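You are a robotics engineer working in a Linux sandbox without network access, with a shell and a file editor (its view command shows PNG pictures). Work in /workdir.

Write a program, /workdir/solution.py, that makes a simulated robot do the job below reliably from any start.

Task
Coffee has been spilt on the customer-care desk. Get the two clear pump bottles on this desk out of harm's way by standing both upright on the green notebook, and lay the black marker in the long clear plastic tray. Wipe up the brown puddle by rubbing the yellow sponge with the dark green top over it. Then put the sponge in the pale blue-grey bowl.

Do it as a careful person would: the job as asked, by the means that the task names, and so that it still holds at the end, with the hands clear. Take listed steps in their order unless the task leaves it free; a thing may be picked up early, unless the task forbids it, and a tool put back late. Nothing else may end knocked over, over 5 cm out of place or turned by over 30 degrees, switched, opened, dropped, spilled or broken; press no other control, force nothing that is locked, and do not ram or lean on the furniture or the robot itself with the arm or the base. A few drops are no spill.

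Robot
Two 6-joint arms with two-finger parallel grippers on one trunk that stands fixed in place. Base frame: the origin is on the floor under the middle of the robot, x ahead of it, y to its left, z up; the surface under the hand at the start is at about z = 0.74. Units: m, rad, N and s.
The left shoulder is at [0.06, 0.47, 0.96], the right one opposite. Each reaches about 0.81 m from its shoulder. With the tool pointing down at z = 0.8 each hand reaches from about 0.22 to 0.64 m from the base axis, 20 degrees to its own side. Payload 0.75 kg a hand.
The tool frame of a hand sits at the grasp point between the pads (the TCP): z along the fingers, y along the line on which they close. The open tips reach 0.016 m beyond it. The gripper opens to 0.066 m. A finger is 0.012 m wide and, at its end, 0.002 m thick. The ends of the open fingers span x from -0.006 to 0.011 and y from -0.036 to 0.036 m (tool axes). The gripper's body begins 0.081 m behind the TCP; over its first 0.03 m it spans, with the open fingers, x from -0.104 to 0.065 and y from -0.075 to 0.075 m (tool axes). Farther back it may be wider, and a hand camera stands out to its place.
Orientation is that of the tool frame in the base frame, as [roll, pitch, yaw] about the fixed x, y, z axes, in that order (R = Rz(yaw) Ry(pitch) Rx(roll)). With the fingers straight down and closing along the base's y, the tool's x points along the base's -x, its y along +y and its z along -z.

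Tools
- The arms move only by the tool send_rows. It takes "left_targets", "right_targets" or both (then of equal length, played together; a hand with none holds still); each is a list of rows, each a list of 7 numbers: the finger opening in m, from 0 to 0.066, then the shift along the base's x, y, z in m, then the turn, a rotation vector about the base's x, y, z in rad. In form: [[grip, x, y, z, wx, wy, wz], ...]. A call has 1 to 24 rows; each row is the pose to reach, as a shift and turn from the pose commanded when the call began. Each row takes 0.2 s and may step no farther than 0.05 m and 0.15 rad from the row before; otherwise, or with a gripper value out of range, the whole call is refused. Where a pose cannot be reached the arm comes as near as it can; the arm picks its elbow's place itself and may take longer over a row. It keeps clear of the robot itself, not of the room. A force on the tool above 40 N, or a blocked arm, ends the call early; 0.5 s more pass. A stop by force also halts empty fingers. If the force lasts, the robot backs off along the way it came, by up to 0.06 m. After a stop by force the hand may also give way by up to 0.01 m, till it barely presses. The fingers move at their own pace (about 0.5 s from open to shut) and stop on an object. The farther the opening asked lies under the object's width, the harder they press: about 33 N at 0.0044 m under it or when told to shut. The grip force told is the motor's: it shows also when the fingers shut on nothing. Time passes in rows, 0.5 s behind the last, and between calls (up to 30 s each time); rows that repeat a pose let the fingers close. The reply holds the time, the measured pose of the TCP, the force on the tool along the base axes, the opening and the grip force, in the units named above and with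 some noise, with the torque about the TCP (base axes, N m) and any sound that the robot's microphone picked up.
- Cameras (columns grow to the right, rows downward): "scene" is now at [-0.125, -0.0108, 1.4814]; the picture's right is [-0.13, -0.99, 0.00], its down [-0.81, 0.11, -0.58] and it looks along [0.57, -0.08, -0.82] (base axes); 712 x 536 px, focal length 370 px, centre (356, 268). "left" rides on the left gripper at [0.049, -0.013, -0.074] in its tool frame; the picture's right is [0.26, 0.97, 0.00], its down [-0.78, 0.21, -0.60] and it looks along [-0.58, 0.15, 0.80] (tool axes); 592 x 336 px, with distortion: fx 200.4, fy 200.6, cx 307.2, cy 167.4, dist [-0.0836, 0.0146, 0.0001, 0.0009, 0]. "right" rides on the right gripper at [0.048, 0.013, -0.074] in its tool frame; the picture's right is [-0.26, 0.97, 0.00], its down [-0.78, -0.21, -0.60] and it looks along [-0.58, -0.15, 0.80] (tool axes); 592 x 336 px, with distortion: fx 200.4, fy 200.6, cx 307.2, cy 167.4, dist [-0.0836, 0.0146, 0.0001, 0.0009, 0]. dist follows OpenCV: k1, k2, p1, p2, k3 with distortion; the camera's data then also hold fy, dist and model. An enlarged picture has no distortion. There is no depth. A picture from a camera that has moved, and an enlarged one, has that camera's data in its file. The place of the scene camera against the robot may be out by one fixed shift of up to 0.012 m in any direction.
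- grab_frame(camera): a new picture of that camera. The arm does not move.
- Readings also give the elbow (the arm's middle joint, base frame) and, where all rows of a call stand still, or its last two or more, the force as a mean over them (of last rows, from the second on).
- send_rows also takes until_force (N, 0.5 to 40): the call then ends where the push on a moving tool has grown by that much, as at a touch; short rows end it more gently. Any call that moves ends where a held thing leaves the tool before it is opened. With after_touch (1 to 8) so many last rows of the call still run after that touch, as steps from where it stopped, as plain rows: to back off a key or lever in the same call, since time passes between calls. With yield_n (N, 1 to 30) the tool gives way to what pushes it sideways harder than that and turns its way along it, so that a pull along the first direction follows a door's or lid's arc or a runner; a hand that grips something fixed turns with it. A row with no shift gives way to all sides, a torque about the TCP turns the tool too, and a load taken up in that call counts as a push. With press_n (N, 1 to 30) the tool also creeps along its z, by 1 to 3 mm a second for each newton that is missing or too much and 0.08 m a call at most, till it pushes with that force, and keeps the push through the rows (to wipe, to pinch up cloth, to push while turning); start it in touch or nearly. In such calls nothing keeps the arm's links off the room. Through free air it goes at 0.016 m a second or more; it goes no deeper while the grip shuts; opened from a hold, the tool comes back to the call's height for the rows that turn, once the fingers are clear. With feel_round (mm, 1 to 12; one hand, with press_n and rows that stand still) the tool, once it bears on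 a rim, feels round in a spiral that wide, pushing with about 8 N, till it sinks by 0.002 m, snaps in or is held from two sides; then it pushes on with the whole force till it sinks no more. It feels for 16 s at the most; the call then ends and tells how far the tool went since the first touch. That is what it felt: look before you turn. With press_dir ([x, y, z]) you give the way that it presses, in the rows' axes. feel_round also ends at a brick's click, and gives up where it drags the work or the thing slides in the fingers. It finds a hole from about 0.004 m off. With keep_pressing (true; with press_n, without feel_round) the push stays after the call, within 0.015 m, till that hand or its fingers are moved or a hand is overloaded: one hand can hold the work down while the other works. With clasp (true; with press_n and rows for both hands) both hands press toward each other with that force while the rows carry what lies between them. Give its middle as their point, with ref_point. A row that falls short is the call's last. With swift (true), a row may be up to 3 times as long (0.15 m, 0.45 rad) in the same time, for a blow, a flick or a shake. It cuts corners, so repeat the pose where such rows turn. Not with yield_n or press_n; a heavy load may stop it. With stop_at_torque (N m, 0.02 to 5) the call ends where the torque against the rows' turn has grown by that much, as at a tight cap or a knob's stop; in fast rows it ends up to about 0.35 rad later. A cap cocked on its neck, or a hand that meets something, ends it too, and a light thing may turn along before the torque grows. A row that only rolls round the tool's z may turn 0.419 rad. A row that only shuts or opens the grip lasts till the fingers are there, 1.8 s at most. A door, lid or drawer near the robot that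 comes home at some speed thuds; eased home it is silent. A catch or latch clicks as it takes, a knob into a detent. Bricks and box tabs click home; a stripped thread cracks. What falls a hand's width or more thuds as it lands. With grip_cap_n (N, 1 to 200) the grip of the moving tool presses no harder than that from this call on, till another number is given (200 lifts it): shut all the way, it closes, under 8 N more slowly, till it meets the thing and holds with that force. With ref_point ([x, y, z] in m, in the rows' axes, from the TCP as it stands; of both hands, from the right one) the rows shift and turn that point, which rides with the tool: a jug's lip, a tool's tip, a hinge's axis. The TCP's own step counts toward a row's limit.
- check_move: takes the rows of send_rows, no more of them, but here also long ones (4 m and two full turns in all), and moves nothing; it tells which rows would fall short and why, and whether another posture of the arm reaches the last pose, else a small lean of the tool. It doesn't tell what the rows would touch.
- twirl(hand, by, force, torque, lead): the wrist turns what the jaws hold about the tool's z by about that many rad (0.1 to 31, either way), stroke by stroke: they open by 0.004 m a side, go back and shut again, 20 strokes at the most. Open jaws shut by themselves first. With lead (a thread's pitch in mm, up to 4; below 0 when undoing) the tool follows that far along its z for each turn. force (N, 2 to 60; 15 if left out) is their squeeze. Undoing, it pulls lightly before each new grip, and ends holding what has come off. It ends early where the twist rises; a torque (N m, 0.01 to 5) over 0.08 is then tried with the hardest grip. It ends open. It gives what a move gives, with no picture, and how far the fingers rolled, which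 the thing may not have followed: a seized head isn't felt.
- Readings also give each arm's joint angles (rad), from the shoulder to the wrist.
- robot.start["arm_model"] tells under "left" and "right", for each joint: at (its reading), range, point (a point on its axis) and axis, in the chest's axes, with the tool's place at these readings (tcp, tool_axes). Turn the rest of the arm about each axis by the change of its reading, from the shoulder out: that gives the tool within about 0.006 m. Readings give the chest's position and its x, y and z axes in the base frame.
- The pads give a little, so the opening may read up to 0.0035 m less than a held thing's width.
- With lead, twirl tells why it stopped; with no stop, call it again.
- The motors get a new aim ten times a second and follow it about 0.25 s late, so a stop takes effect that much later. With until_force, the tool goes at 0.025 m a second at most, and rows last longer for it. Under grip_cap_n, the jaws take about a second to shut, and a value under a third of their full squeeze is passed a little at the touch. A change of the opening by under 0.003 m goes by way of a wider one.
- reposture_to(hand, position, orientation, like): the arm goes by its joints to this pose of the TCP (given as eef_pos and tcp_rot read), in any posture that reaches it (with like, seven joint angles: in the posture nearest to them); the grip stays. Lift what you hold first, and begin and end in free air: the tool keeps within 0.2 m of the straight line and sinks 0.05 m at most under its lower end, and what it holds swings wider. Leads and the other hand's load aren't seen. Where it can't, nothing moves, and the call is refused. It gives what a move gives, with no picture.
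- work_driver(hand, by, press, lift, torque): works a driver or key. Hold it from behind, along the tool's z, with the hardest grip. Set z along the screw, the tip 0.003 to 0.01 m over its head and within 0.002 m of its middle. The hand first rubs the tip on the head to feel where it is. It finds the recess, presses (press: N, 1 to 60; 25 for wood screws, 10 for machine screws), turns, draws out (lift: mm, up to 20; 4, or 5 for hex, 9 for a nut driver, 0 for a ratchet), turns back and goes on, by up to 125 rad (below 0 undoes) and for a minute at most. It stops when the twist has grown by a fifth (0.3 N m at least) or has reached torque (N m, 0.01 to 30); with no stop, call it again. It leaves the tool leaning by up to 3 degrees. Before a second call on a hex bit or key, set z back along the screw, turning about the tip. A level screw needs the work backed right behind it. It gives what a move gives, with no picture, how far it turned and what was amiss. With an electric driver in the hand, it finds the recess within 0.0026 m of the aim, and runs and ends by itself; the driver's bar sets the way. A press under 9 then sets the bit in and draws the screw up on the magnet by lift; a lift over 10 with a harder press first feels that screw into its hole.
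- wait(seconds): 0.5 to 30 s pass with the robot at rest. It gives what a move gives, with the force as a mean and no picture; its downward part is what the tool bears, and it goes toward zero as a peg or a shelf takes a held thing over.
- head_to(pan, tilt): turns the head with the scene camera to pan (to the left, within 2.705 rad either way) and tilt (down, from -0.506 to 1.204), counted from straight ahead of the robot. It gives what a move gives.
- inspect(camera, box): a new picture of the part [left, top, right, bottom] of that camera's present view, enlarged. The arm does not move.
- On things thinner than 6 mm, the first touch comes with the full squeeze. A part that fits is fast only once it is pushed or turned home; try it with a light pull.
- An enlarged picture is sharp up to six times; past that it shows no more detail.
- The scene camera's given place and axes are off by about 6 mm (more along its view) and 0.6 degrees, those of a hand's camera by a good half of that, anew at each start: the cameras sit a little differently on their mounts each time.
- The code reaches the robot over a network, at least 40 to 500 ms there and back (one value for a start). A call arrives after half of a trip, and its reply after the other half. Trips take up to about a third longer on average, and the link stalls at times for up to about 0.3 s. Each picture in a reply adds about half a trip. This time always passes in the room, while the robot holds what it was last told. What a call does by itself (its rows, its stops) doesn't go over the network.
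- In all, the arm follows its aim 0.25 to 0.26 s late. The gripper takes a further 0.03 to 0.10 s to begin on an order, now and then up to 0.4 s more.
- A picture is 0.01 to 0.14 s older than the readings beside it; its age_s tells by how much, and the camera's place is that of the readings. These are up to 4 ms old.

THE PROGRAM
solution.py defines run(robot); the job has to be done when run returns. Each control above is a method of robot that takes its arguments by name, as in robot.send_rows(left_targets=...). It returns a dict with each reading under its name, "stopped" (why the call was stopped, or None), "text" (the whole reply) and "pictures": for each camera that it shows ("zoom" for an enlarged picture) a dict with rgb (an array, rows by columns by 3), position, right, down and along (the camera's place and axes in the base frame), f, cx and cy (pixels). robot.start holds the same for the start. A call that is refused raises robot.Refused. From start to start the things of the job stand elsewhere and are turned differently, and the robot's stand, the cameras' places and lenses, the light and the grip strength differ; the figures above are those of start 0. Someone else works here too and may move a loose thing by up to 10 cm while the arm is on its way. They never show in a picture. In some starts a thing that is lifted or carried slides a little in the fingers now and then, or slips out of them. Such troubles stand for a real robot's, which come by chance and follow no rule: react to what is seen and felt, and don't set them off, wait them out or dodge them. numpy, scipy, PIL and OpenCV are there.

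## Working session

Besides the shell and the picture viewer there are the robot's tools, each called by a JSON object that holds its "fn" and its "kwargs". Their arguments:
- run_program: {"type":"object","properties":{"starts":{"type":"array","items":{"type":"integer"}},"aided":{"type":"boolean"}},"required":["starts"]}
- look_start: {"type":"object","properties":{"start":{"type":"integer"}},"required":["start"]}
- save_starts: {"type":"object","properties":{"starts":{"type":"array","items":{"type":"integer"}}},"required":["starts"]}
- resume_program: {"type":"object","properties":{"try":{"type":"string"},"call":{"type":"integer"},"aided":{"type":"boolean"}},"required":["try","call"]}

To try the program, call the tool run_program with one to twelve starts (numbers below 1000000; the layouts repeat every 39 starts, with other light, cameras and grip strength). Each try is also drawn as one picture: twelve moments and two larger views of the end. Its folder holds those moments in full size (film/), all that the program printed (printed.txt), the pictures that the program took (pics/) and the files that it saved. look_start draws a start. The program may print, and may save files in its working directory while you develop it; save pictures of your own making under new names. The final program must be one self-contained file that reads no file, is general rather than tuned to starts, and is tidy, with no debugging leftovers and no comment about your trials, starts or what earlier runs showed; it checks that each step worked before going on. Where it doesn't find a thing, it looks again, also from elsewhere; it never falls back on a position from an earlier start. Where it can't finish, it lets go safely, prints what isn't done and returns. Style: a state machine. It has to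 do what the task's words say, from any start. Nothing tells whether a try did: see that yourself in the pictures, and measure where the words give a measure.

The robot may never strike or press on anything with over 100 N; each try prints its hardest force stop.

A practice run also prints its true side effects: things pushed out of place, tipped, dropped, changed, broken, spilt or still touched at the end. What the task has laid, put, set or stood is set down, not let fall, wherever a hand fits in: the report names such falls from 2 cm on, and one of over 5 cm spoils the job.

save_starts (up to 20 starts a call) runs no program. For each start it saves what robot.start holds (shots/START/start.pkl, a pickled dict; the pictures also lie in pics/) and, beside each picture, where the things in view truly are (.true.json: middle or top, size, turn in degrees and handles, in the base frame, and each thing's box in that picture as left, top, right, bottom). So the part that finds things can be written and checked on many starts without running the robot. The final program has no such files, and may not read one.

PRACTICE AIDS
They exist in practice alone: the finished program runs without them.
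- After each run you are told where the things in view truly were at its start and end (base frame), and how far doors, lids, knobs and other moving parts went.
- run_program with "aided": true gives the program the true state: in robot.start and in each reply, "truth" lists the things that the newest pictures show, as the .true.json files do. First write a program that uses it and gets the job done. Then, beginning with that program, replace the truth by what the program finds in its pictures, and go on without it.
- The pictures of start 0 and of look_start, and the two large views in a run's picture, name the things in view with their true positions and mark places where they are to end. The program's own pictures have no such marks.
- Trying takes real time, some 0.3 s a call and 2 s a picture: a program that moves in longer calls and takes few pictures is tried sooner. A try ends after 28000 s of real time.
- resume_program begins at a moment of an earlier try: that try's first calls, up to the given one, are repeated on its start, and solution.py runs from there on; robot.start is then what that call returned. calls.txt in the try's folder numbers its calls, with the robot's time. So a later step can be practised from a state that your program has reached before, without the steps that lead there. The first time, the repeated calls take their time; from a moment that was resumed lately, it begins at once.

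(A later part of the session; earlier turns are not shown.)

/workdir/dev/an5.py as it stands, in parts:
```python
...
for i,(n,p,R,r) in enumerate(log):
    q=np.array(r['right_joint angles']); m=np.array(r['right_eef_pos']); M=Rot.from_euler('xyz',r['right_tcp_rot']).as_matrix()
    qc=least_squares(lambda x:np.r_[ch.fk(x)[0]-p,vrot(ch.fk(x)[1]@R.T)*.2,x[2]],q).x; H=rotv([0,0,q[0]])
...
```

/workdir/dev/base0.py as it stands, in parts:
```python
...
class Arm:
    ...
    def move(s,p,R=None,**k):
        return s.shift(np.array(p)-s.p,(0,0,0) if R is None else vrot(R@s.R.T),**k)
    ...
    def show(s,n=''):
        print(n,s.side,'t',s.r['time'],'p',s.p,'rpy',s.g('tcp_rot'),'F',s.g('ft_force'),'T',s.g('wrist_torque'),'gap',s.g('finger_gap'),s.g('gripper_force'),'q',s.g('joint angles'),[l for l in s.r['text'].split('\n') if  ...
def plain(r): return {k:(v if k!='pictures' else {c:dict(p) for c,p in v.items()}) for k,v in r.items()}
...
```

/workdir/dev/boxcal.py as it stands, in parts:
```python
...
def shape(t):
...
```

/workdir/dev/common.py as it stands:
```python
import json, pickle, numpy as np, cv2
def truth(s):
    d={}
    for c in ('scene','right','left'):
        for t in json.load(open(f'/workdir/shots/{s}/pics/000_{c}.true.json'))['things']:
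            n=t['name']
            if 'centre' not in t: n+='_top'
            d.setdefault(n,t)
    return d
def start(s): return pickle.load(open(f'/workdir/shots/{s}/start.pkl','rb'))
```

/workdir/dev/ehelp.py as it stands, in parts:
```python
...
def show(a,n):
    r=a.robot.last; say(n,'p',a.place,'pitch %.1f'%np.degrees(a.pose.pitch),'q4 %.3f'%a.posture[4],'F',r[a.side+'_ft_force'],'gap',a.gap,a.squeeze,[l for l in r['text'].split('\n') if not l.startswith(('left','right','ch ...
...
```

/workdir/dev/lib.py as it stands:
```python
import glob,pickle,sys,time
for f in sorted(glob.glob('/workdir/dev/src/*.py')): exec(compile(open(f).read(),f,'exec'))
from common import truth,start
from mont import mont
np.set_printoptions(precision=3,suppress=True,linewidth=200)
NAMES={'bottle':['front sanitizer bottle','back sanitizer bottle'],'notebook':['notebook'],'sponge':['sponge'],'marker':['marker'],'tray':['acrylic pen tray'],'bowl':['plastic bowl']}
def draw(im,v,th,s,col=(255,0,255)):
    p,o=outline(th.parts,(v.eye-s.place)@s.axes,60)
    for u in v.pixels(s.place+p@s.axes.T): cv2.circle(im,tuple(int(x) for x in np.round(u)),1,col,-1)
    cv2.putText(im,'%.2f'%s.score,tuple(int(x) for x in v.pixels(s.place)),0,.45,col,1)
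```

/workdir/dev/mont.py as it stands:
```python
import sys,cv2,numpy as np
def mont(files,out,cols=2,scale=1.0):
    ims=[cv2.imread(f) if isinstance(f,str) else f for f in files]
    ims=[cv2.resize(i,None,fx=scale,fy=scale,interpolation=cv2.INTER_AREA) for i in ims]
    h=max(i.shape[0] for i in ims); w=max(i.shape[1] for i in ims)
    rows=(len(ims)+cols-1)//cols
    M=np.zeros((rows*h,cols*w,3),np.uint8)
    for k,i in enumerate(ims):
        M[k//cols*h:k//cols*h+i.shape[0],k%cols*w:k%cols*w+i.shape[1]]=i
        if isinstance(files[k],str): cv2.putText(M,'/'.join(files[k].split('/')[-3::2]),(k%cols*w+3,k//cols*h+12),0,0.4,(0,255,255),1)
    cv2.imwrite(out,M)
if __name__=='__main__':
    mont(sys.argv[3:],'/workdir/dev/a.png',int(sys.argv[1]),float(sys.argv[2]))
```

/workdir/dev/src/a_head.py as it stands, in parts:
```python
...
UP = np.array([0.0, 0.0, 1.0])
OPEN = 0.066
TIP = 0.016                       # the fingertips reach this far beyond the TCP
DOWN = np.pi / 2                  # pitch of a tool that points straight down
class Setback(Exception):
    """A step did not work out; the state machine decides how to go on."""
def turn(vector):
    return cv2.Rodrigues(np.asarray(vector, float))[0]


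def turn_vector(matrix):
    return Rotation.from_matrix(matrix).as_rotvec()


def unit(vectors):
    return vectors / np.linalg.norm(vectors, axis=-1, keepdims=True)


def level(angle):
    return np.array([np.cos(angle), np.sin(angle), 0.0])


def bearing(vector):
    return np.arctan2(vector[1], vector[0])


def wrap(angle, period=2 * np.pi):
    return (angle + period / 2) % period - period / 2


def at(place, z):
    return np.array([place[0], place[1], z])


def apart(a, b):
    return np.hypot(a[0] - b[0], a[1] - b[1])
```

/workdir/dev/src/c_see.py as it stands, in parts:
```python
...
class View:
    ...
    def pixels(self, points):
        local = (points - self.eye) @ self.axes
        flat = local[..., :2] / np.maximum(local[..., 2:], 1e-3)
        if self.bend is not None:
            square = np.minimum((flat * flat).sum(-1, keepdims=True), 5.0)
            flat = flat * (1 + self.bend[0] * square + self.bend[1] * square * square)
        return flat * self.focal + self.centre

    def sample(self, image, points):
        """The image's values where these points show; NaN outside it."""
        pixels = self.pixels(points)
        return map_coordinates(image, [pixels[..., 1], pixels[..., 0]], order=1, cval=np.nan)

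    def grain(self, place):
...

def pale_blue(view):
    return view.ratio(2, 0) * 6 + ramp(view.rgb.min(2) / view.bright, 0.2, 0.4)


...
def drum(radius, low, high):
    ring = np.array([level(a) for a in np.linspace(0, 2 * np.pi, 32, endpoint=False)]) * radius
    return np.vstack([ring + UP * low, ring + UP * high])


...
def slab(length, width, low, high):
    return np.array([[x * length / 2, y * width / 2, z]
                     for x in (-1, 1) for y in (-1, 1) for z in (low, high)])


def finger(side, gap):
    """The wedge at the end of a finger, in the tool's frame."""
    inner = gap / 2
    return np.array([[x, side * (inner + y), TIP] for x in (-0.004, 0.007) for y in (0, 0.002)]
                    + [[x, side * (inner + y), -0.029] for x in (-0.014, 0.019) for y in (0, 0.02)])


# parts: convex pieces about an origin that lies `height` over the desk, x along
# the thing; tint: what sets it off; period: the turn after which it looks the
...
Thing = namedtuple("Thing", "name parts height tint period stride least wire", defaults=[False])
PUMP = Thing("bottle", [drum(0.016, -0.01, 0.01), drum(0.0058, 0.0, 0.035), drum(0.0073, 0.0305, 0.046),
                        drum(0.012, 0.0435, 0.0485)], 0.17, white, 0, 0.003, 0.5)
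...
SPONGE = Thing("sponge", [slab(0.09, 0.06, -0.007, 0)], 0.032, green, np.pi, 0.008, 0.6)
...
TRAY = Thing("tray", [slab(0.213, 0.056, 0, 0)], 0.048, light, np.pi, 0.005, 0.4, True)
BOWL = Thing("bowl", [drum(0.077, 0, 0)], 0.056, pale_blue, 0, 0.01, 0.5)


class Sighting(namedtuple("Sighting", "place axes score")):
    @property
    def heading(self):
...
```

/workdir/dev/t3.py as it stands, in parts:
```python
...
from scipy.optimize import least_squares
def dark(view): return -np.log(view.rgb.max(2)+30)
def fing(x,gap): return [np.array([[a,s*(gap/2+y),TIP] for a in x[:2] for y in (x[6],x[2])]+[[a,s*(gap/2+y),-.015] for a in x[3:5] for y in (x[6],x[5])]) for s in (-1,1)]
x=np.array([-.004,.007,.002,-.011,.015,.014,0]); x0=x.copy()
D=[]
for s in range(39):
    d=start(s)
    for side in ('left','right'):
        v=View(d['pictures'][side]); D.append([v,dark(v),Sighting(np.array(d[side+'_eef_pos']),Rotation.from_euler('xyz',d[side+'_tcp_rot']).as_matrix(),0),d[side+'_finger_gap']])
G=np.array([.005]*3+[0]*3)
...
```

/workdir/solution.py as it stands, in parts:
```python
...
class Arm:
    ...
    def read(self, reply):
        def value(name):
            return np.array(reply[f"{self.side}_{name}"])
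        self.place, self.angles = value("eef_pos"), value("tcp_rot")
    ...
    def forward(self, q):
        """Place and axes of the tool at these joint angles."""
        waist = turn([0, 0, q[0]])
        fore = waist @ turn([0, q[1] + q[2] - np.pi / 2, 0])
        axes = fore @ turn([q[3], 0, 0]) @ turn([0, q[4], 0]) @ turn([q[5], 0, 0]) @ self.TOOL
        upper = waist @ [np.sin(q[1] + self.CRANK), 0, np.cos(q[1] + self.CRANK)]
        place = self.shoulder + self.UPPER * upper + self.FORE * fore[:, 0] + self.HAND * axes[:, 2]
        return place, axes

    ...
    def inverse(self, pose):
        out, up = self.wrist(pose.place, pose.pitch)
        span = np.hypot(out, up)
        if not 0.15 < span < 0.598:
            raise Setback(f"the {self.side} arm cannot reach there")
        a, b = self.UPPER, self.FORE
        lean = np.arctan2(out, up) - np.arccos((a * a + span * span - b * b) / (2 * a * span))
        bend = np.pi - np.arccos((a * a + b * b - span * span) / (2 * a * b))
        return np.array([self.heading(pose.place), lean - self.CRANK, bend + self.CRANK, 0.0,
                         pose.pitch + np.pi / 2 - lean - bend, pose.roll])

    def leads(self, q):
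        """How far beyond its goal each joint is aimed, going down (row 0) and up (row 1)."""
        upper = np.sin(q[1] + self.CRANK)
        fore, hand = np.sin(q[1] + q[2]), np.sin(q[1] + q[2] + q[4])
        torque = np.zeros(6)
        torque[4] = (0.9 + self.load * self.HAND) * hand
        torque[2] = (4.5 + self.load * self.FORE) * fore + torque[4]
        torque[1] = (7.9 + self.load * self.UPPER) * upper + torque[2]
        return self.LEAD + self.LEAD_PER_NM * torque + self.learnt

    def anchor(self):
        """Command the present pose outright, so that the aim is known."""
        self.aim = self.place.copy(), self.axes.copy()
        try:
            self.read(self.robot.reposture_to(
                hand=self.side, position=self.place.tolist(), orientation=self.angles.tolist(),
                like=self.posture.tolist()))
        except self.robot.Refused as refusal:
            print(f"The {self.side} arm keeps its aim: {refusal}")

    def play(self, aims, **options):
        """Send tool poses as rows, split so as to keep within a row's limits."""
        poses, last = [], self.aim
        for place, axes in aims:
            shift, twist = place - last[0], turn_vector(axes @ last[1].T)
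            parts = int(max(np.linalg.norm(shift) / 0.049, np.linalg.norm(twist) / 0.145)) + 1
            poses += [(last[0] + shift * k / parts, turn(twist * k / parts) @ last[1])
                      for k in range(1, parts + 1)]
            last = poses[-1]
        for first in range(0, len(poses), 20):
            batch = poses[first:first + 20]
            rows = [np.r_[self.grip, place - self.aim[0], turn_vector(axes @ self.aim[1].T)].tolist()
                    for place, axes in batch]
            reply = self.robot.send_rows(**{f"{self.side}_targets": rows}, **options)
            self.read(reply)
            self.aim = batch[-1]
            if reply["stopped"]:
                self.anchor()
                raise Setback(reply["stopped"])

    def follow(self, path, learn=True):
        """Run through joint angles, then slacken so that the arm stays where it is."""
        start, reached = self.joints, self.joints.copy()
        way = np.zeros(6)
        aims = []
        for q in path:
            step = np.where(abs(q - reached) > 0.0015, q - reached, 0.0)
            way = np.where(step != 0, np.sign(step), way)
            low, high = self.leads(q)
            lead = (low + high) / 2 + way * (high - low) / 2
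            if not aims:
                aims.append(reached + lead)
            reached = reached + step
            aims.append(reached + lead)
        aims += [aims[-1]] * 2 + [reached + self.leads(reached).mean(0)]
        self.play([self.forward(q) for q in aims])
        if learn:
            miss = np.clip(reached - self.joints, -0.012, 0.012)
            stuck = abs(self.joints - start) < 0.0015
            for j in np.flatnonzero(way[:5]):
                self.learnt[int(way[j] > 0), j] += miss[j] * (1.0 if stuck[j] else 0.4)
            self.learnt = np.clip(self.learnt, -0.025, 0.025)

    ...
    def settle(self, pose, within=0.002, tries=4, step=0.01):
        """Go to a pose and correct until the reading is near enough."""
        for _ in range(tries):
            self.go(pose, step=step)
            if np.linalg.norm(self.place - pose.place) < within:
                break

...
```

View /workdir/dev/a.png

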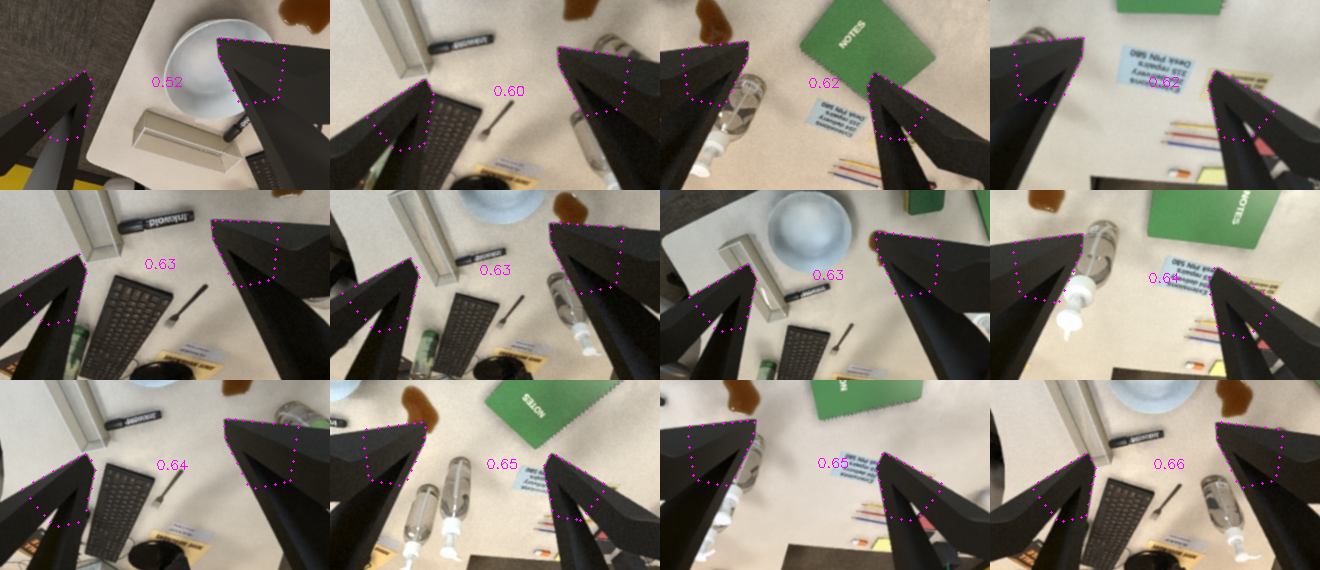

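```bash
cd /workdir/dev; cp src/b_arm.py b_arm_old.py; cat > src/b_arm.py <<'EOF'
# ---------------------------------------------------------------- the arms

# The fingers always close along a level line. pitch: how far they point down;
# swing: how far they are turned from the line that leads out from the shoulder.
Pose = namedtuple("Pose", "place pitch swing")


def shifted(pose, shift):
    return pose._replace(place=pose.place + shift)


def lined(poses, step):
    """The straight ways through these poses in short steps, without the first pose."""
    path = []
    for a, b in zip(poses, poses[1:]):
        count = int(max(np.linalg.norm(b.place - a.place), abs(b.pitch - a.pitch) / 4,
                        abs(b.swing - a.swing) / 5) / step) + 1
        path += [Pose(*(u + (v - u) * k / count for u, v in zip(a, b))) for k in range(1, count + 1)]
    return path


class Arm:
    """One arm and its gripper.

    The joints stick, so each is aimed beyond its goal by a lead that depends
    on its load and direction and is learnt from every free move.
    """

    UPPER, CRANK, FORE, HAND = 0.30585, 0.196, 0.3, 0.1998
    TOOL = np.array([[0.0, 0.0, 1.0], [0.0, 1.0, 0.0], [-1.0, 0.0, 0.0]])
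    LEAD = np.array([[-2.3, -11, 0, 0, -5.5, -3], [2.3, 1, 1, 0, 0.5, 3]]) * 1e-3
    LEAD_PER_NM = np.array([[0, -3.5, -3, 0, 0, 0], [0, -0.7, 0, 0, 0, 0]]) * 1e-3

    def __init__(self, robot, side):
        self.robot, self.side = robot, side
        outward = 1 if side == "left" else -1
        self.shoulder = np.array([0.06, 0.47 * outward, 0.96])
        self.rest = Pose(np.array([0.33, 0.52 * outward, 1.08]), DOWN, 0.0)
        self.learnt = np.zeros((2, 6))
        self.grip, self.load = OPEN, 0.0
        self.aim = None
        self.read(robot.start)

    def read(self, reply):
        def value(name):
            return np.array(reply[f"{self.side}_{name}"])
        self.place, self.angles, self.posture = value("eef_pos"), value("tcp_rot"), value("joint angles")
        self.axes = Rotation.from_euler("xyz", self.angles).as_matrix()
        self.gap, self.squeeze = float(value("finger_gap")), float(value("gripper_force"))
        ahead = np.cross(self.axes[:, 1], UP)
        pose = self.facing(self.place, np.arctan2(-self.axes[2, 2], self.axes[:, 2] @ ahead), bearing(ahead))
        straight = pose.pitch < 1.0 and abs(pose.swing) < 0.1
        self.pose = pose._replace(swing=0.0) if straight else pose

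    def facing(self, place, pitch, heading):
        return Pose(place, pitch, wrap(heading - bearing(place - self.shoulder)))

    def heading(self, pose):
        return bearing(pose.place - self.shoulder) + pose.swing

    def tool(self, pose):
        return turn(UP * self.heading(pose)) @ turn([0, pose.pitch, 0]) @ self.TOOL

    def wrist(self, pose):
        """The wrist's place from the shoulder."""
        fingers = level(self.heading(pose)) * np.cos(pose.pitch) - UP * np.sin(pose.pitch)
        return pose.place - self.HAND * fingers - self.shoulder

    def stretch(self, pose):
        return np.linalg.norm(self.wrist(pose))

    def forward(self, q):
        """Place and axes of the tool at these joint angles."""
        waist = turn(UP * q[0])
        fore = waist @ turn([0, q[1] + q[2] - np.pi / 2, 0])
        axes = fore @ turn([q[3], 0, 0]) @ turn([0, q[4], 0]) @ turn([q[5], 0, 0]) @ self.TOOL
        upper = waist @ [np.sin(q[1] + self.CRANK), 0, np.cos(q[1] + self.CRANK)]
        place = self.shoulder + self.UPPER * upper + self.FORE * fore[:, 0] + self.HAND * axes[:, 2]
        return place, axes

    def inverse(self, pose):
        wrist, a, b = self.wrist(pose), self.UPPER, self.FORE
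        span = np.clip(np.linalg.norm(wrist), 0.1, 0.6)
        lean = (np.arctan2(np.hypot(*wrist[:2]), wrist[2])
                - np.arccos((a * a + span * span - b * b) / (2 * a * span)))
        bend = np.pi - np.arccos((a * a + b * b - span * span) / (2 * a * b))
        fore = turn(UP * bearing(wrist)) @ turn([0, lean + bend - np.pi / 2, 0])
        rest = fore.T @ self.tool(pose) @ self.TOOL.T
        twist = wrap(np.arctan2(rest[1, 0], -rest[2, 0]), np.pi)
        rest = turn([-twist, 0, 0]) @ rest
        return np.array([bearing(wrist), lean - self.CRANK, bend + self.CRANK, twist,
                         np.arctan2(-rest[2, 0], rest[0, 0]), np.arctan2(-rest[1, 2], rest[1, 1])])

    def leads(self, q):
        """How far beyond its goal each joint is aimed, going down (row 0) and up (row 1)."""
        upper, fore = np.sin(q[1] + self.CRANK), np.sin(q[1] + q[2])
        hand = fore * np.cos(q[4]) + np.cos(q[1] + q[2]) * np.sin(q[4]) * np.cos(q[3])
        torque = np.zeros(6)
        torque[4] = (0.9 + self.load * self.HAND) * hand
        torque[2] = (4.5 + self.load * self.FORE) * fore + torque[4]
        torque[1] = (7.9 + self.load * self.UPPER) * upper + torque[2]
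        return self.LEAD + self.LEAD_PER_NM * torque + self.learnt

    def anchor(self):
        """Command the present pose outright, so that the aim is known."""
        self.aim = self.place.copy(), self.axes.copy()
        try:
            self.read(self.robot.reposture_to(
                hand=self.side, position=self.place.tolist(), orientation=self.angles.tolist(),
                like=self.posture.tolist()))
        except self.robot.Refused as refusal:
            print(f"The {self.side} arm keeps its aim: {refusal}")

    def play(self, aims, **options):
        """Send tool poses as rows, split so as to keep within a row's limits."""
        poses, last = [], self.aim
        for place, axes in aims:
            shift, twist = place - last[0], turn_vector(axes @ last[1].T)
            parts = int(max(np.linalg.norm(shift) / 0.049, np.linalg.norm(twist) / 0.145)) + 1
            poses += [(last[0] + shift * k / parts, turn(twist * k / parts) @ last[1])
                      for k in range(1, parts + 1)]
            last = poses[-1]
        for first in range(0, len(poses), 24):
            batch = poses[first:first + 24]
            rows = [np.r_[self.grip, place - self.aim[0], turn_vector(axes @ self.aim[1].T)].tolist()
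                    for place, axes in batch]
            reply = self.robot.send_rows(**{f"{self.side}_targets": rows}, **options)
            self.read(reply)
            self.aim = batch[-1]
            if reply["stopped"]:
                self.anchor()
                raise Setback(reply["stopped"])

    def follow(self, path, learn):
        """Run through joint angles, then slacken so that the arm stays where it is."""
        start = reached = self.inverse(self.pose)
        way, aims = np.zeros(6), []
        for q in path:
            step = np.where(abs(q - reached) > 0.0015, q - reached, 0.0)
            way = np.where(step != 0, np.sign(step), way)
            low, high = self.leads(q)
            lead = (low + high) / 2 + way * (high - low) / 2
            if not aims:
                aims.append(reached + lead)
            reached = reached + step
            aims.append(reached + lead)
        aims += [aims[-1]] * 2 + [reached + self.leads(reached).mean(0)]
        self.play([self.forward(q) for q in aims])
        if learn:
            end = self.inverse(self.pose)
            miss = np.clip(reached - end, -0.012, 0.012) * np.where(abs(end - start) < 0.0015, 1.0, 0.4)
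            for j in (0, 1, 2, 4):
                self.learnt[int(way[j] > 0), j] += miss[j] * abs(way[j])
            self.learnt = np.clip(self.learnt, -0.025, 0.025)

    def go(self, *poses, step=0.025, learn=True):
        if max(self.stretch(pose) for pose in poses) > 0.597:
            raise Setback(f"the {self.side} arm cannot reach there")
        self.follow([self.inverse(pose) for pose in lined([self.pose, *poses], step)], learn)

    def settle(self, pose, within=0.002):
        """Go to a pose and correct until the reading is near enough."""
        for _ in range(4):
            self.go(pose, step=0.01)
            if np.linalg.norm(self.place - pose.place) < within:
                break

    def lower(self, pose, lowest, give=0.004):
        """Sink from a pose until something holds the tool up; tell whether it does."""
        height, held = pose.place[2], False
        while height > lowest and not held:
            height, before = max(height - 0.005, lowest), self.place[2]
            self.go(pose._replace(place=at(pose.place, height)), step=0.005, learn=False)
            held = self.place[2] - height > give and before - self.place[2] < 0.003
        self.go(self.pose, learn=False)
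        return held

    def jaws(self, opening, **options):
        self.grip = opening
        self.play([self.aim] * 2, **options)


EOF
python - <<'EOF'
s=open('src/c_see.py').read()
a=s.index('def finger(side'); b=s.index('# parts: convex')
s=s[:a]+s[b:]
s=s.replace('''def pale_blue(view):''','''def dark(view):
    return -np.log(view.rgb.max(2) + 30)


def pale_blue(view):''')
s=s.replace('''BOWL = Thing("bowl", [drum(0.077, 0, 0)], 0.056, pale_blue, 0, 0.01, 0.5)
''','''BOWL = Thing("bowl", [drum(0.077, 0, 0)], 0.056, pale_blue, 0, 0.01, 0.5)
FINGER = np.vstack([slab(0.0096, 0.0017, TIP, TIP) + [0.003, 0.034, 0],
                    slab(0.0218, 0.0144, -0.015, -0.015) + [0.0036, 0.0404, 0]])
OPEN_FINGERS = Thing("fingers", [FINGER, FINGER * [1, -1, 1]], 0, dark, 0, 0.005, 0.4)
''')
s=s.replace('''        local = (points - self.eye) @ self.axes
        flat = local[..., :2] / np.maximum(local[..., 2:], 1e-3)
        if self.bend is not None:
            square = np.minimum((flat * flat).sum(-1, keepdims=True), 5.0)
            flat = flat * (1 + self.bend[0] * square + self.bend[1] * square * square)
        return flat * self.focal + self.centre
''','''        """Columns and rows at which these points show."""
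        local = self.axes.T @ np.reshape(points, (-1, 3)).T - (self.eye @ self.axes)[:, None]
        flat = local[:2] / np.maximum(local[2], 1e-3)
        if self.bend is not None:
            square = np.minimum((flat * flat).sum(0), 5.0)
            flat *= 1 + self.bend[0] * square + self.bend[1] * square * square
        return (flat * self.focal[:, None] + self.centre[:, None]).reshape(2, *np.shape(points)[:-1])
''').replace('''        pixels = self.pixels(points)
        return map_coordinates(image, [pixels[..., 1], pixels[..., 0]], order=1, cval=np.nan)
''','''        return map_coordinates(image, self.pixels(points)[::-1], order=1, cval=np.nan)
''')
open('src/c_see.py','w').write(s)
s=open('lib.py').read().replace("v.pixels(s.place+p@s.axes.T):","v.pixels(s.place+p@s.axes.T).T:"); open('lib.py','w').write(s)
EOF
cat > src/e_plan.py <<'EOF'
# ---------------------------------------------------------------- planning

# Balls (x, y, z, radius) that enclose the hand, in the tool's frame.
FINGER_BALLS = np.array([[0.003, 0.0, 0.012, 0.005], [0.004, 0.004, -0.015, 0.013],
                         [0.004, 0.008, -0.05, 0.022]])
BODY_BALLS = np.array([[0, -0.052, -0.1, 0.03], [0, 0, -0.1, 0.035], [0, 0.052, -0.1, 0.03],
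                       [0.046, 0, -0.09, 0.024], [-0.07, 0, -0.115, 0.038],
                       [0, 0, -0.15, 0.04], [0, 0, -0.2, 0.042]])
# Balls that enclose a held thing, from the TCP: x along the heading, z up.
EMPTY = np.zeros((0, 4))
HELD_BOTTLE = np.array([[0, 0, z, 0.037] for z in (-0.145, -0.08, 0.01)])
HELD_MARKER = np.array([[x, 0, -0.011, 0.012] for x in np.linspace(-0.055, 0.055, 7)])
HELD_SPONGE = np.array([[x, y, -0.014, 0.016] for x in (-0.032, 0, 0.032) for y in (-0.017, 0.017)])
PLATE_EDGE = 0.185                # the robot's own base plate overhangs the desk up to here
PLATE = np.array([[PLATE_EDGE - 50, 0, 0.835, 50]])
FAR = 0.572                       # the farthest that a wrist goes from its shoulder with ease


def posts(thing, seen):
    """Upright cylinders (x, y, top, radius) that enclose a thing."""
    spread, top, radius = {"bottle": ([0], 0.975, 0.037), "bowl": ([0], 0.796, 0.078),
                           "tray": (np.linspace(-0.085, 0.085, 7), 0.788, 0.032),
                           "sponge": ([-0.018, 0.018], 0.772, 0.034),
                           "marker": (np.linspace(-0.05, 0.05, 5), 0.762, 0.013)}[thing.name]
    return np.array([[*(seen.place + level(seen.heading) * x)[:2], top, radius] for x in spread])


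def clearance(arm, poses, obstacles, gap, held=EMPTY):
    """The least distance of the hand, its forearm and its load from the obstacles."""
    fingers = FINGER_BALLS + [0, gap / 2, 0, 0]
    hand, balls = np.vstack([fingers, fingers * [1, -1, 1, 1], BODY_BALLS]), []
    for pose in poses:
        wrist = arm.wrist(pose)
        forearm = arm.shoulder + wrist + np.outer([0.06, 0.12], UP * 0.25 - unit(wrist))
        balls += [np.c_[pose.place + hand[:, :3] @ arm.tool(pose).T, hand[:, 3]],
                  np.c_[forearm, [0.035, 0.035]],
                  np.c_[pose.place + held[:, :3] @ turn(UP * arm.heading(pose)).T, held[:, 3]]]
    balls = np.vstack(balls)[:, None]
    beside = np.linalg.norm(balls[..., :2] - obstacles[:, :2], axis=2) - obstacles[:, 3]
    above = balls[..., 2] - obstacles[:, 2]
    free = np.where((beside > 0) & (above > 0), np.hypot(beside, above), np.maximum(beside, above))
    return (free - balls[..., 3]).min()


def lack(value, wanted, scale):
    """A cost for having less than is wanted."""
    return (np.maximum(wanted - value, 0) / scale) ** 2


def strain(arm, poses, obstacles, gap, held=EMPTY):
    """How awkward these poses are: near obstacles, or near the ends of the arm's range."""
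    stretches = [arm.stretch(pose) for pose in poses]
    return (lack(clearance(arm, poses, obstacles, gap, held), 0.022, 0.008)
            + lack(FAR - max(stretches), 0.02, 0.012) + lack(FAR - max(stretches), -0.008, 0.002)
            + lack(min(stretches), 0.22, 0.025) + lack(2.7, max(abs(pose.swing) for pose in poses), 0.05))


def route(arm, goal, obstacles, held):
    """The lowest way to a pose that keeps clear of the obstacles."""
    start = arm.pose

    def raised(pose, height):
        pose = pose._replace(place=at(pose.place, max(pose.place[2], height)))
        limit = max(FAR, min(arm.stretch(start), 0.585) if height == 0 else 0)
        while arm.stretch(pose) > limit:
            pose = shifted(pose, -0.005 * level(bearing(pose.place - arm.shoulder)))
        return pose

    def room(way):
        return clearance(arm, lined([start, *way], 0.02), obstacles, arm.gap, held)

    ways = [[goal]] + [[raised(start, z), raised(goal, z), goal] for z in (0.8, 0.84, 0.9, 1.02)]
    enough = min(0.018, clearance(arm, [start, goal], obstacles, arm.gap, held) - 0.002)
    return next((way for way in ways if room(way) > enough), None) or max(ways, key=room)


def inset(notebook, place):
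    """How far inside the notebook's edge a place lies."""
    return (np.array([0.105, 0.0745]) - abs((place - notebook.place) @ notebook.axes)[..., :2]).min(-1)


def carry_way(arm, start, end, obstacles):
    """The cost and the corners of the best level way for a held bottle."""
    aside = np.cross(UP, level(bearing(end.place - start.place)))
    options = []
    for detour in (0, 0.06, -0.06, 0.12, -0.12, 0.18, -0.18):
        way = [start, start._replace(place=(start.place + end.place) / 2 + aside * detour), end]
        options.append((strain(arm, lined(way, 0.04), obstacles, 0.032, HELD_BOTTLE) + 8 * abs(detour), way))
        if options[-1][0] < 1:
            break
    return min(options, key=lambda option: option[0])


Haul = namedtuple("Haul", "cost arm pitch source spot")


def plan_haul(arms, source, spot, obstacles):
    """The best arm and pitch for taking a bottle by its collar from one place to another."""
    options = []
    for arm in arms:
        for pitch in np.radians([30, 20, 42, 54, 66]):
            ends = [Pose(at(source, 0.915), pitch, 0.0), Pose(at(spot, 0.925), pitch, 0.0)]
            ends += [shifted(pose, -0.04 * arm.tool(pose)[:, 2]) for pose in ends]
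            cost = strain(arm, ends, obstacles, OPEN) + ((pitch - np.radians(30)) / 0.3) ** 2
            options.append(Haul(cost, arm, pitch, source, spot))
    best = min(options, key=lambda haul: haul.cost)
    start, end = (Pose(at(place, 0.935), best.pitch, 0.0) for place in (source, spot))
    return best._replace(cost=best.cost + 0.5 * carry_way(best.arm, start, end, obstacles)[0])


def spot_cost(notebook, spots, worked):
    """Bottles belong well inside the notebook and away from where the hand will work."""
    cost = lack(inset(notebook, spots), 0.06, 0.008) + lack(spots[..., 0] - PLATE_EDGE, 0.06, 0.006)
    for place in worked:
        cost = cost + lack(np.linalg.norm((spots - place)[..., :2], axis=-1), 0.17, 0.02)
    return cost


def with_bottles(obstacles, places):
    return np.vstack([obstacles] + [posts(PUMP, Sighting(place, np.eye(3), 1)) for place in places])


def plan_bottles(arms, waiting, standing, notebook, obstacles, worked):
    """The next haul, chosen so that the one after it goes well too."""
    grid = np.array([[x, y, 0] for x in np.arange(-5, 6) * 0.012 for y in np.arange(-3, 4) * 0.014])
    spots = notebook.place + grid @ notebook.axes.T
    costs = spot_cost(notebook, spots, worked)
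    if len(waiting) == 1:
        for other in standing:
            costs = costs + lack(np.linalg.norm((spots - other)[:, :2], axis=1), 0.1, 0.008)
        hauls = [(plan_haul(arms, waiting[0], spots[k], with_bottles(obstacles, standing)), costs[k])
                 for k in np.argsort(costs)[:12]]
    else:
        pairs = costs + costs[:, None] + lack(np.linalg.norm(spots - spots[:, None], axis=2), 0.1, 0.008)
        hauls = []
        for i, j in zip(*np.unravel_index(np.argsort(pairs, None)[:30], pairs.shape)):
            for first, second in (waiting, waiting[::-1]):
                later = plan_haul(arms, second, spots[j], with_bottles(obstacles, [spots[i]]))
                hauls.append((plan_haul(arms, first, spots[i], with_bottles(obstacles, [second])),
                              pairs[i, j] + min(later.cost, 40)))
    return min(hauls, key=lambda option: option[0].cost + option[1])[0]


def best_facing(arm, places, pitch, headings, obstacles, gap, held=EMPTY):
    """The cost and the pose of the easiest of these headings at the first place."""
    options = []
    for heading in headings:
        poses = [arm.facing(place, pitch, heading) for place in places]
        options.append((strain(arm, poses, obstacles, gap, held) + 0.2 * abs(poses[0].swing), poses[0]))
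    return min(options, key=lambda option: option[0])


def plan_grasp(arms, stages):
    """The arm and grasp pose that suit all stages: (places, headings, obstacles, gap, held)."""
    options = []
    for arm in arms:
        for lean in np.radians([0, 10, 20, 30]):
            plans = [best_facing(arm, places, DOWN - lean, *rest) for places, *rest in stages]
            options.append((sum(cost for cost, _ in plans) + (lean / 0.25) ** 2, arm, plans[0][1]))
    return min(options, key=lambda option: option[0])


def both_ways(seen):
    return [seen.heading, seen.heading + np.pi]


ANY_WAY = np.radians(np.arange(0, 360, 15))


EOF
cat > t4.py <<'EOF'
from lib import *
class R: start=start(0)
arms=[Arm(R,s) for s in ('left','right')]
a=arms[1]
for p in (Pose(np.array([.4,0,.8]),1.2,.7),Pose(np.array([.3,-.2,.9]),.5,0),Pose(np.array([.3,-.2,.8]),DOWN,-2)):
    pl,ax=a.forward(a.inverse(p)); print(a.inverse(p),abs(pl-p.place).max(),abs(ax-a.tool(p)).max())
print(a.inverse(a.pose),a.posture)
for s in range(39):
    T=truth(s); tr=T.get('acrylic pen tray')
    if tr is None: continue
    S=lambda n,d=0:Sighting(np.array(T[n]['centre']),turn(UP*np.radians(T[n].get('yaw',0)+d)),1)
    pud=np.array(tr['centre'])+turn(UP*np.radians(tr['yaw']-180))@[.028,.3,0]
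    k=np.array(T['sponge']['corners']); d=max(k[1]-k[0],k[2]-k[1],key=lambda d:np.hypot(*d[:2])); sp=S('sponge',np.degrees(bearing(d)))
    nb=S('notebook',90); bw=S('plastic bowl'); ty=S('acrylic pen tray'); mk=Sighting(S('marker').place,ty.axes@turn(UP*DOWN),1)
    ob=np.vstack([PLATE,posts(BOWL,bw),posts(TRAY,ty),posts(SPONGE,sp)]); B=[S(n).place for n in NAMES['bottle']]
    t=time.time(); h=plan_bottles(arms,B,[],nb,ob,[pud,sp.place]); rest=[b for b in B if b is not h.source]; h2=plan_bottles(arms,rest,[h.spot],nb,ob,[pud,sp.place])
    f=lambda h:'%s %2.0f c%4.1f in%.3f st%.3f'%(h.arm.side[0],np.degrees(h.pitch),h.cost,inset(nb,h.spot),max(h.arm.stretch(Pose(at(p,.93),h.pitch,0)) for p in (h.source,h.spot)))
    o=with_bottles(PLATE,[h.spot,h2.spot]); V=np.vstack
    m=plan_grasp(arms,[([at(mk.place,.76),at(mk.place,.83)],both_ways(mk),V([o,posts(BOWL,bw),posts(TRAY,ty)]),.04),([at(ty.place,.776),at(ty.place,.83)],both_ways(ty),V([o,posts(BOWL,bw)]),.02)])
    w=plan_grasp(arms,[([at(sp.place,.768),at(sp.place,.83)],both_ways(sp),V([o,posts(BOWL,bw)]),OPEN),([at(pud+.025*level(x),.766) for x in np.arange(6)*1.047],ANY_WAY,V([o,posts(BOWL,bw)]),.034),([at(bw.place,.772),at(bw.place,.84)],ANY_WAY,o,OPEN)])
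    g=lambda m:'%s %2.0f sw%4.0f c%4.1f'%(m[1].side[0],np.degrees(m[2].pitch),np.degrees(m[2].swing),m[0])
    print(f'{s:2d}',f(h),'|',f(h2),'d%.3f'%apart(h.spot,h2.spot),'| mk',g(m),'| sp',g(w),'%.0fs'%(time.time()-t))
EOF
python t4.py
```

```text
[ 0.856  0.816  1.225  0.345  0.863 -0.983] 2.220446049250313e-16 1.1102230246251565e-16
[ 0.844 -0.039  2.702  0.    -0.592  0.   ] 5.551115123125783e-17 1.1102230246251565e-16
[0.844 0.35  2.051 0.    0.74  2.   ] 1.1102230246251565e-16 1.1102230246251565e-16
[0.692 0.068 1.472 0.006 1.609 0.693] [0.695 0.072 0.    1.468 0.002 1.614 0.693]
 0 l 30 c 0.0 in0.057 st0.502 | r 30 c 0.0 in0.057 st0.507 d0.096 | mk r 90 sw  66 c 0.3 | sp r 80 sw 108 c 0.9 1s
 1 l 30 c 0.0 in0.057 st0.491 | r 30 c 0.1 in0.057 st0.519 d0.097 | mk r 90 sw  63 c 0.3 | sp r 70 sw -56 c 4.0 2s
 2 l 42 c 0.9 in0.057 st0.487 | r 20 c 0.3 in0.057 st0.551 d0.100 | mk r 90 sw  61 c 0.3 | sp r 80 sw  61 c 1.9 2s
 3 l 30 c 0.0 in0.057 st0.534 | r 30 c 0.0 in0.057 st0.534 d0.100 | mk r 90 sw  72 c 0.3 | sp r 90 sw -63 c 0.3 2s
 4 l 30 c 0.0 in0.057 st0.442 | l 42 c 2.4 in0.057 st0.559 d0.100 | mk r 90 sw  61 c 0.3 | sp r 70 sw -72 c 5.7 2s
 5 r 30 c 0.0 in0.057 st0.505 | r 30 c 0.0 in0.057 st0.501 d0.100 | mk r 90 sw  63 c 0.3 | sp r 90 sw -70 c 0.3 2s
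 7 l 30 c 0.0 in0.057 st0.506 | r 30 c 0.0 in0.057 st0.523 d0.100 | mk r 90 sw  68 c 0.3 | sp r 80 sw -53 c 3.5 2s
 8 r 30 c 0.0 in0.057 st0.552 | r 30 c 0.0 in0.057 st0.467 d0.100 | mk r 90 sw  72 c 0.3 | sp r 90 sw -89 c 0.3 2s
 9 l 30 c 0.0 in0.057 st0.498 | r 30 c 0.0 in0.057 st0.528 d0.100 | mk r 90 sw  66 c 0.3 | sp r 80 sw 135 c 4.9 1s
10 l 42 c 0.5 in0.057 st0.481 | r 30 c 0.0 in0.057 st0.553 d0.100 | mk r 90 sw  63 c 0.3 | sp r 90 sw -96 c 0.4 2s
11 r 30 c 0.0 in0.057 st0.541 | r 30 c 0.0 in0.057 st0.507 d0.100 | mk r 90 sw  70 c 0.3 | sp r 90 sw -14 c 0.1 2s
12 r 30 c 0.0 in0.057 st0.511 | r 30 c 1.3 in0.057 st0.466 d0.097 | mk r 90 sw  66 c 0.3 | sp r 80 sw 112 c 0.9 3s
13 r 30 c 0.0 in0.057 st0.522 | r 30 c 0.0 in0.057 st0.475 d0.100 | mk r 90 sw  70 c 0.3 | sp r 90 sw -18 c 0.1 2s
14 l 42 c 0.7 in0.057 st0.444 | l 42 c 7.4 in0.047 st0.551 d0.094 | mk r 90 sw  56 c 0.3 | sp r 70 sw  28 c 8.7 2s
15 l 42 c 0.9 in0.057 st0.500 | r 20 c 1.2 in0.045 st0.561 d0.112 | mk r 90 sw  61 c 0.3 | sp r 80 sw   2 c 1.8 3s
16 l 30 c 0.0 in0.057 st0.527 | r 30 c 0.0 in0.057 st0.535 d0.100 | mk r 90 sw  70 c 0.3 | sp r 90 sw -30 c 0.2 2s
17 l 30 c 1.2 in0.057 st0.556 | r 30 c 0.0 in0.057 st0.511 d0.100 | mk r 90 sw  74 c 0.3 | sp r 80 sw  35 c 0.6 2s
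18 r 30 c 0.0 in0.057 st0.499 | r 30 c 0.0 in0.057 st0.504 d0.100 | mk r 90 sw  70 c 0.3 | sp r 90 sw  11 c 1.6 2s
19 r 30 c 0.0 in0.057 st0.472 | r 30 c 0.0 in0.057 st0.488 d0.100 | mk r 90 sw  70 c 0.3 | sp r 80 sw 154 c 1.0 2s
20 r 30 c 0.4 in0.057 st0.558 | r 30 c 0.0 in0.057 st0.522 d0.100 | mk r 90 sw  74 c 0.3 | sp r 80 sw -85 c 0.8 2s
21 l 30 c 0.0 in0.057 st0.499 | r 30 c 0.3 in0.057 st0.507 d0.100 | mk r 90 sw  70 c 0.3 | sp r 90 sw -51 c 4.5 2s
22 l 30 c 0.0 in0.057 st0.478 | r 30 c 0.3 in0.057 st0.535 d0.100 | mk r 90 sw  66 c 0.3 | sp r 80 sw -53 c 0.7 2s
23 l 30 c 0.0 in0.057 st0.517 | r 30 c 0.0 in0.057 st0.482 d0.100 | mk r 90 sw  72 c 0.3 | sp r 90 sw  31 c 0.4 2s
24 r 30 c 0.0 in0.057 st0.554 | r 30 c 0.0 in0.057 st0.517 d0.100 | mk r 90 sw  61 c 0.3 | sp r 80 sw  37 c 2.8 2s
25 l 30 c 0.1 in0.057 st0.499 | r 30 c 0.2 in0.057 st0.527 d0.100 | mk r 90 sw  61 c 0.3 | sp r 80 sw  10 c 1.9 2s
26 l 42 c 0.5 in0.057 st0.481 | l 42 c 6.0 in0.057 st0.567 d0.100 | mk r 90 sw  56 c 0.3 | sp l 60 sw -71 c 4.7 2s
27 l 42 c 0.6 in0.057 st0.506 | r 20 c 0.5 in0.057 st0.556 d0.100 | mk r 90 sw  63 c 0.3 | sp r 70 sw -27 c 3.9 2s
28 r 30 c 0.0 in0.057 st0.536 | r 30 c 0.0 in0.057 st0.523 d0.100 | mk r 90 sw  70 c 0.3 | sp r 90 sw -56 c 0.3 1s
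29 l 54 c 6.3 in0.033 st0.236 | l 66 c 9.9 in0.045 st0.462 d0.083 | mk l 80 sw -10 c2298.0 | sp l 70 sw  98 c10.7 2s
30 l 30 c 0.0 in0.057 st0.547 | r 30 c 0.0 in0.057 st0.532 d0.100 | mk r 90 sw  68 c 0.3 | sp r 80 sw  33 c 1.4 1s
31 l 30 c 0.0 in0.057 st0.491 | r 30 c 0.0 in0.057 st0.528 d0.100 | mk r 90 sw  66 c 0.3 | sp r 80 sw  63 c 0.9 1s
32 l 42 c 0.8 in0.057 st0.474 | r 20 c 0.4 in0.057 st0.554 d0.100 | mk r 90 sw  61 c 0.3 | sp r 80 sw -57 c 2.7 2s
33 l 42 c 0.6 in0.057 st0.455 | r 30 c 0.0 in0.057 st0.525 d0.100 | mk r 90 sw  63 c 0.3 | sp r 90 sw -57 c 0.2 1s
34 l 42 c 0.5 in0.057 st0.452 | l 42 c 4.0 in0.057 st0.552 d0.100 | mk r 90 sw  56 c 0.3 | sp r 70 sw -42 c 5.6 2s
35 l 30 c 0.1 in0.057 st0.543 | r 30 c 0.0 in0.057 st0.490 d0.100 | mk r 90 sw  74 c 0.3 | sp r 80 sw  11 c 0.6 2s
36 l 42 c 1.4 in0.057 st0.379 | l 66 c 9.6 in0.057 st0.568 d0.100 | mk r 60 sw  41 c13.4 | sp l 90 sw  66 c 0.3 2s
37 l 30 c 0.0 in0.057 st0.535 | r 30 c 2.0 in0.057 st0.534 d0.096 | mk r 90 sw  68 c 0.3 | sp r 80 sw  42 c 2.4 2s
38 l 30 c 0.0 in0.057 st0.497 | r 30 c 0.1 in0.057 st0.547 d0.100 | mk r 90 sw  66 c 0.3 | sp r 80 sw  22 c 0.6 1s
```

```bash
cd /workdir; ls runs/010_start0/pics | head -40 | tr '\n' ' '; du -sh runs/010_start0; df -h . | tail -1; head -12 runs/010_start0/calls.txt | cut -c1-150; cat runs/010_start0/pics/*zoom*.json | head -c 700
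```

```text
000_left.json 000_left.png 000_right.json 000_right.png 000_scene.json 000_scene.png 007_scene.json 007_scene.png 008_zoom.json 008_zoom.png 013_right.json 013_right.png 019_right.json 019_right.png 023_right.json 023_right.png 026_zoom.json 026_zoom.png 028_right.json 028_right.png 035_zoom.json 035_zoom.png 036_right.json 036_right.png 045_right.json 045_right.png 049_right.json 049_right.png 050_zoom.json 050_zoom.png 056_right.json 056_right.png 062_zoom.json 062_zoom.png 21M	runs/010_start0
/dev/vda        252G  1.9G   80G   3% /
1 0.8 s reposture_to
2 4.2 s send_rows
3 5.0 s reposture_to
4 8.9 s send_rows
5 10.1 s head_to
6 10.2 s grab_frame
7 10.2 s inspect
8 14.9 s send_rows
9 17.0 s send_rows
10 19.7 s send_rows
11 19.8 s grab_frame
12 21.9 s send_rows
{"position": [-0.1139, 0.0001, 1.495], "right": [0.0008, -1.0, 0.0], "down": [-0.7178, -0.0006, -0.6963], "along": [0.6963, 0.0006, -0.7178], "f": 1479.5, "cx": 228.0, "cy": 52.0, "age_s": 0.038}{"position": [-0.1139, 0.0001, 1.495], "right": [0.0008, -1.0, 0.0], "down": [-0.7178, -0.0006, -0.6963], "along": [0.6963, 0.0006, -0.7178], "f": 1479.5, "cx": 212.0, "cy": -108.0, "age_s": 0.016}{"position": [-0.1141, 0.0001, 1.495], "right": [0.0008, -1.0, 0.0], "down": [-0.7177, -0.0006, -0.6963], "along": [0.6963, 0.0006, -0.7177], "f": 1479.5, "cx": 224.0, "cy": 92.0, "age_s": 0.022}{"position": [-0.1139, 0.0001, 1.495], "right": [0.0008, -1.0, 0.0], "down": [-0.7178, -0.0006, -0.6963], "along"
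```

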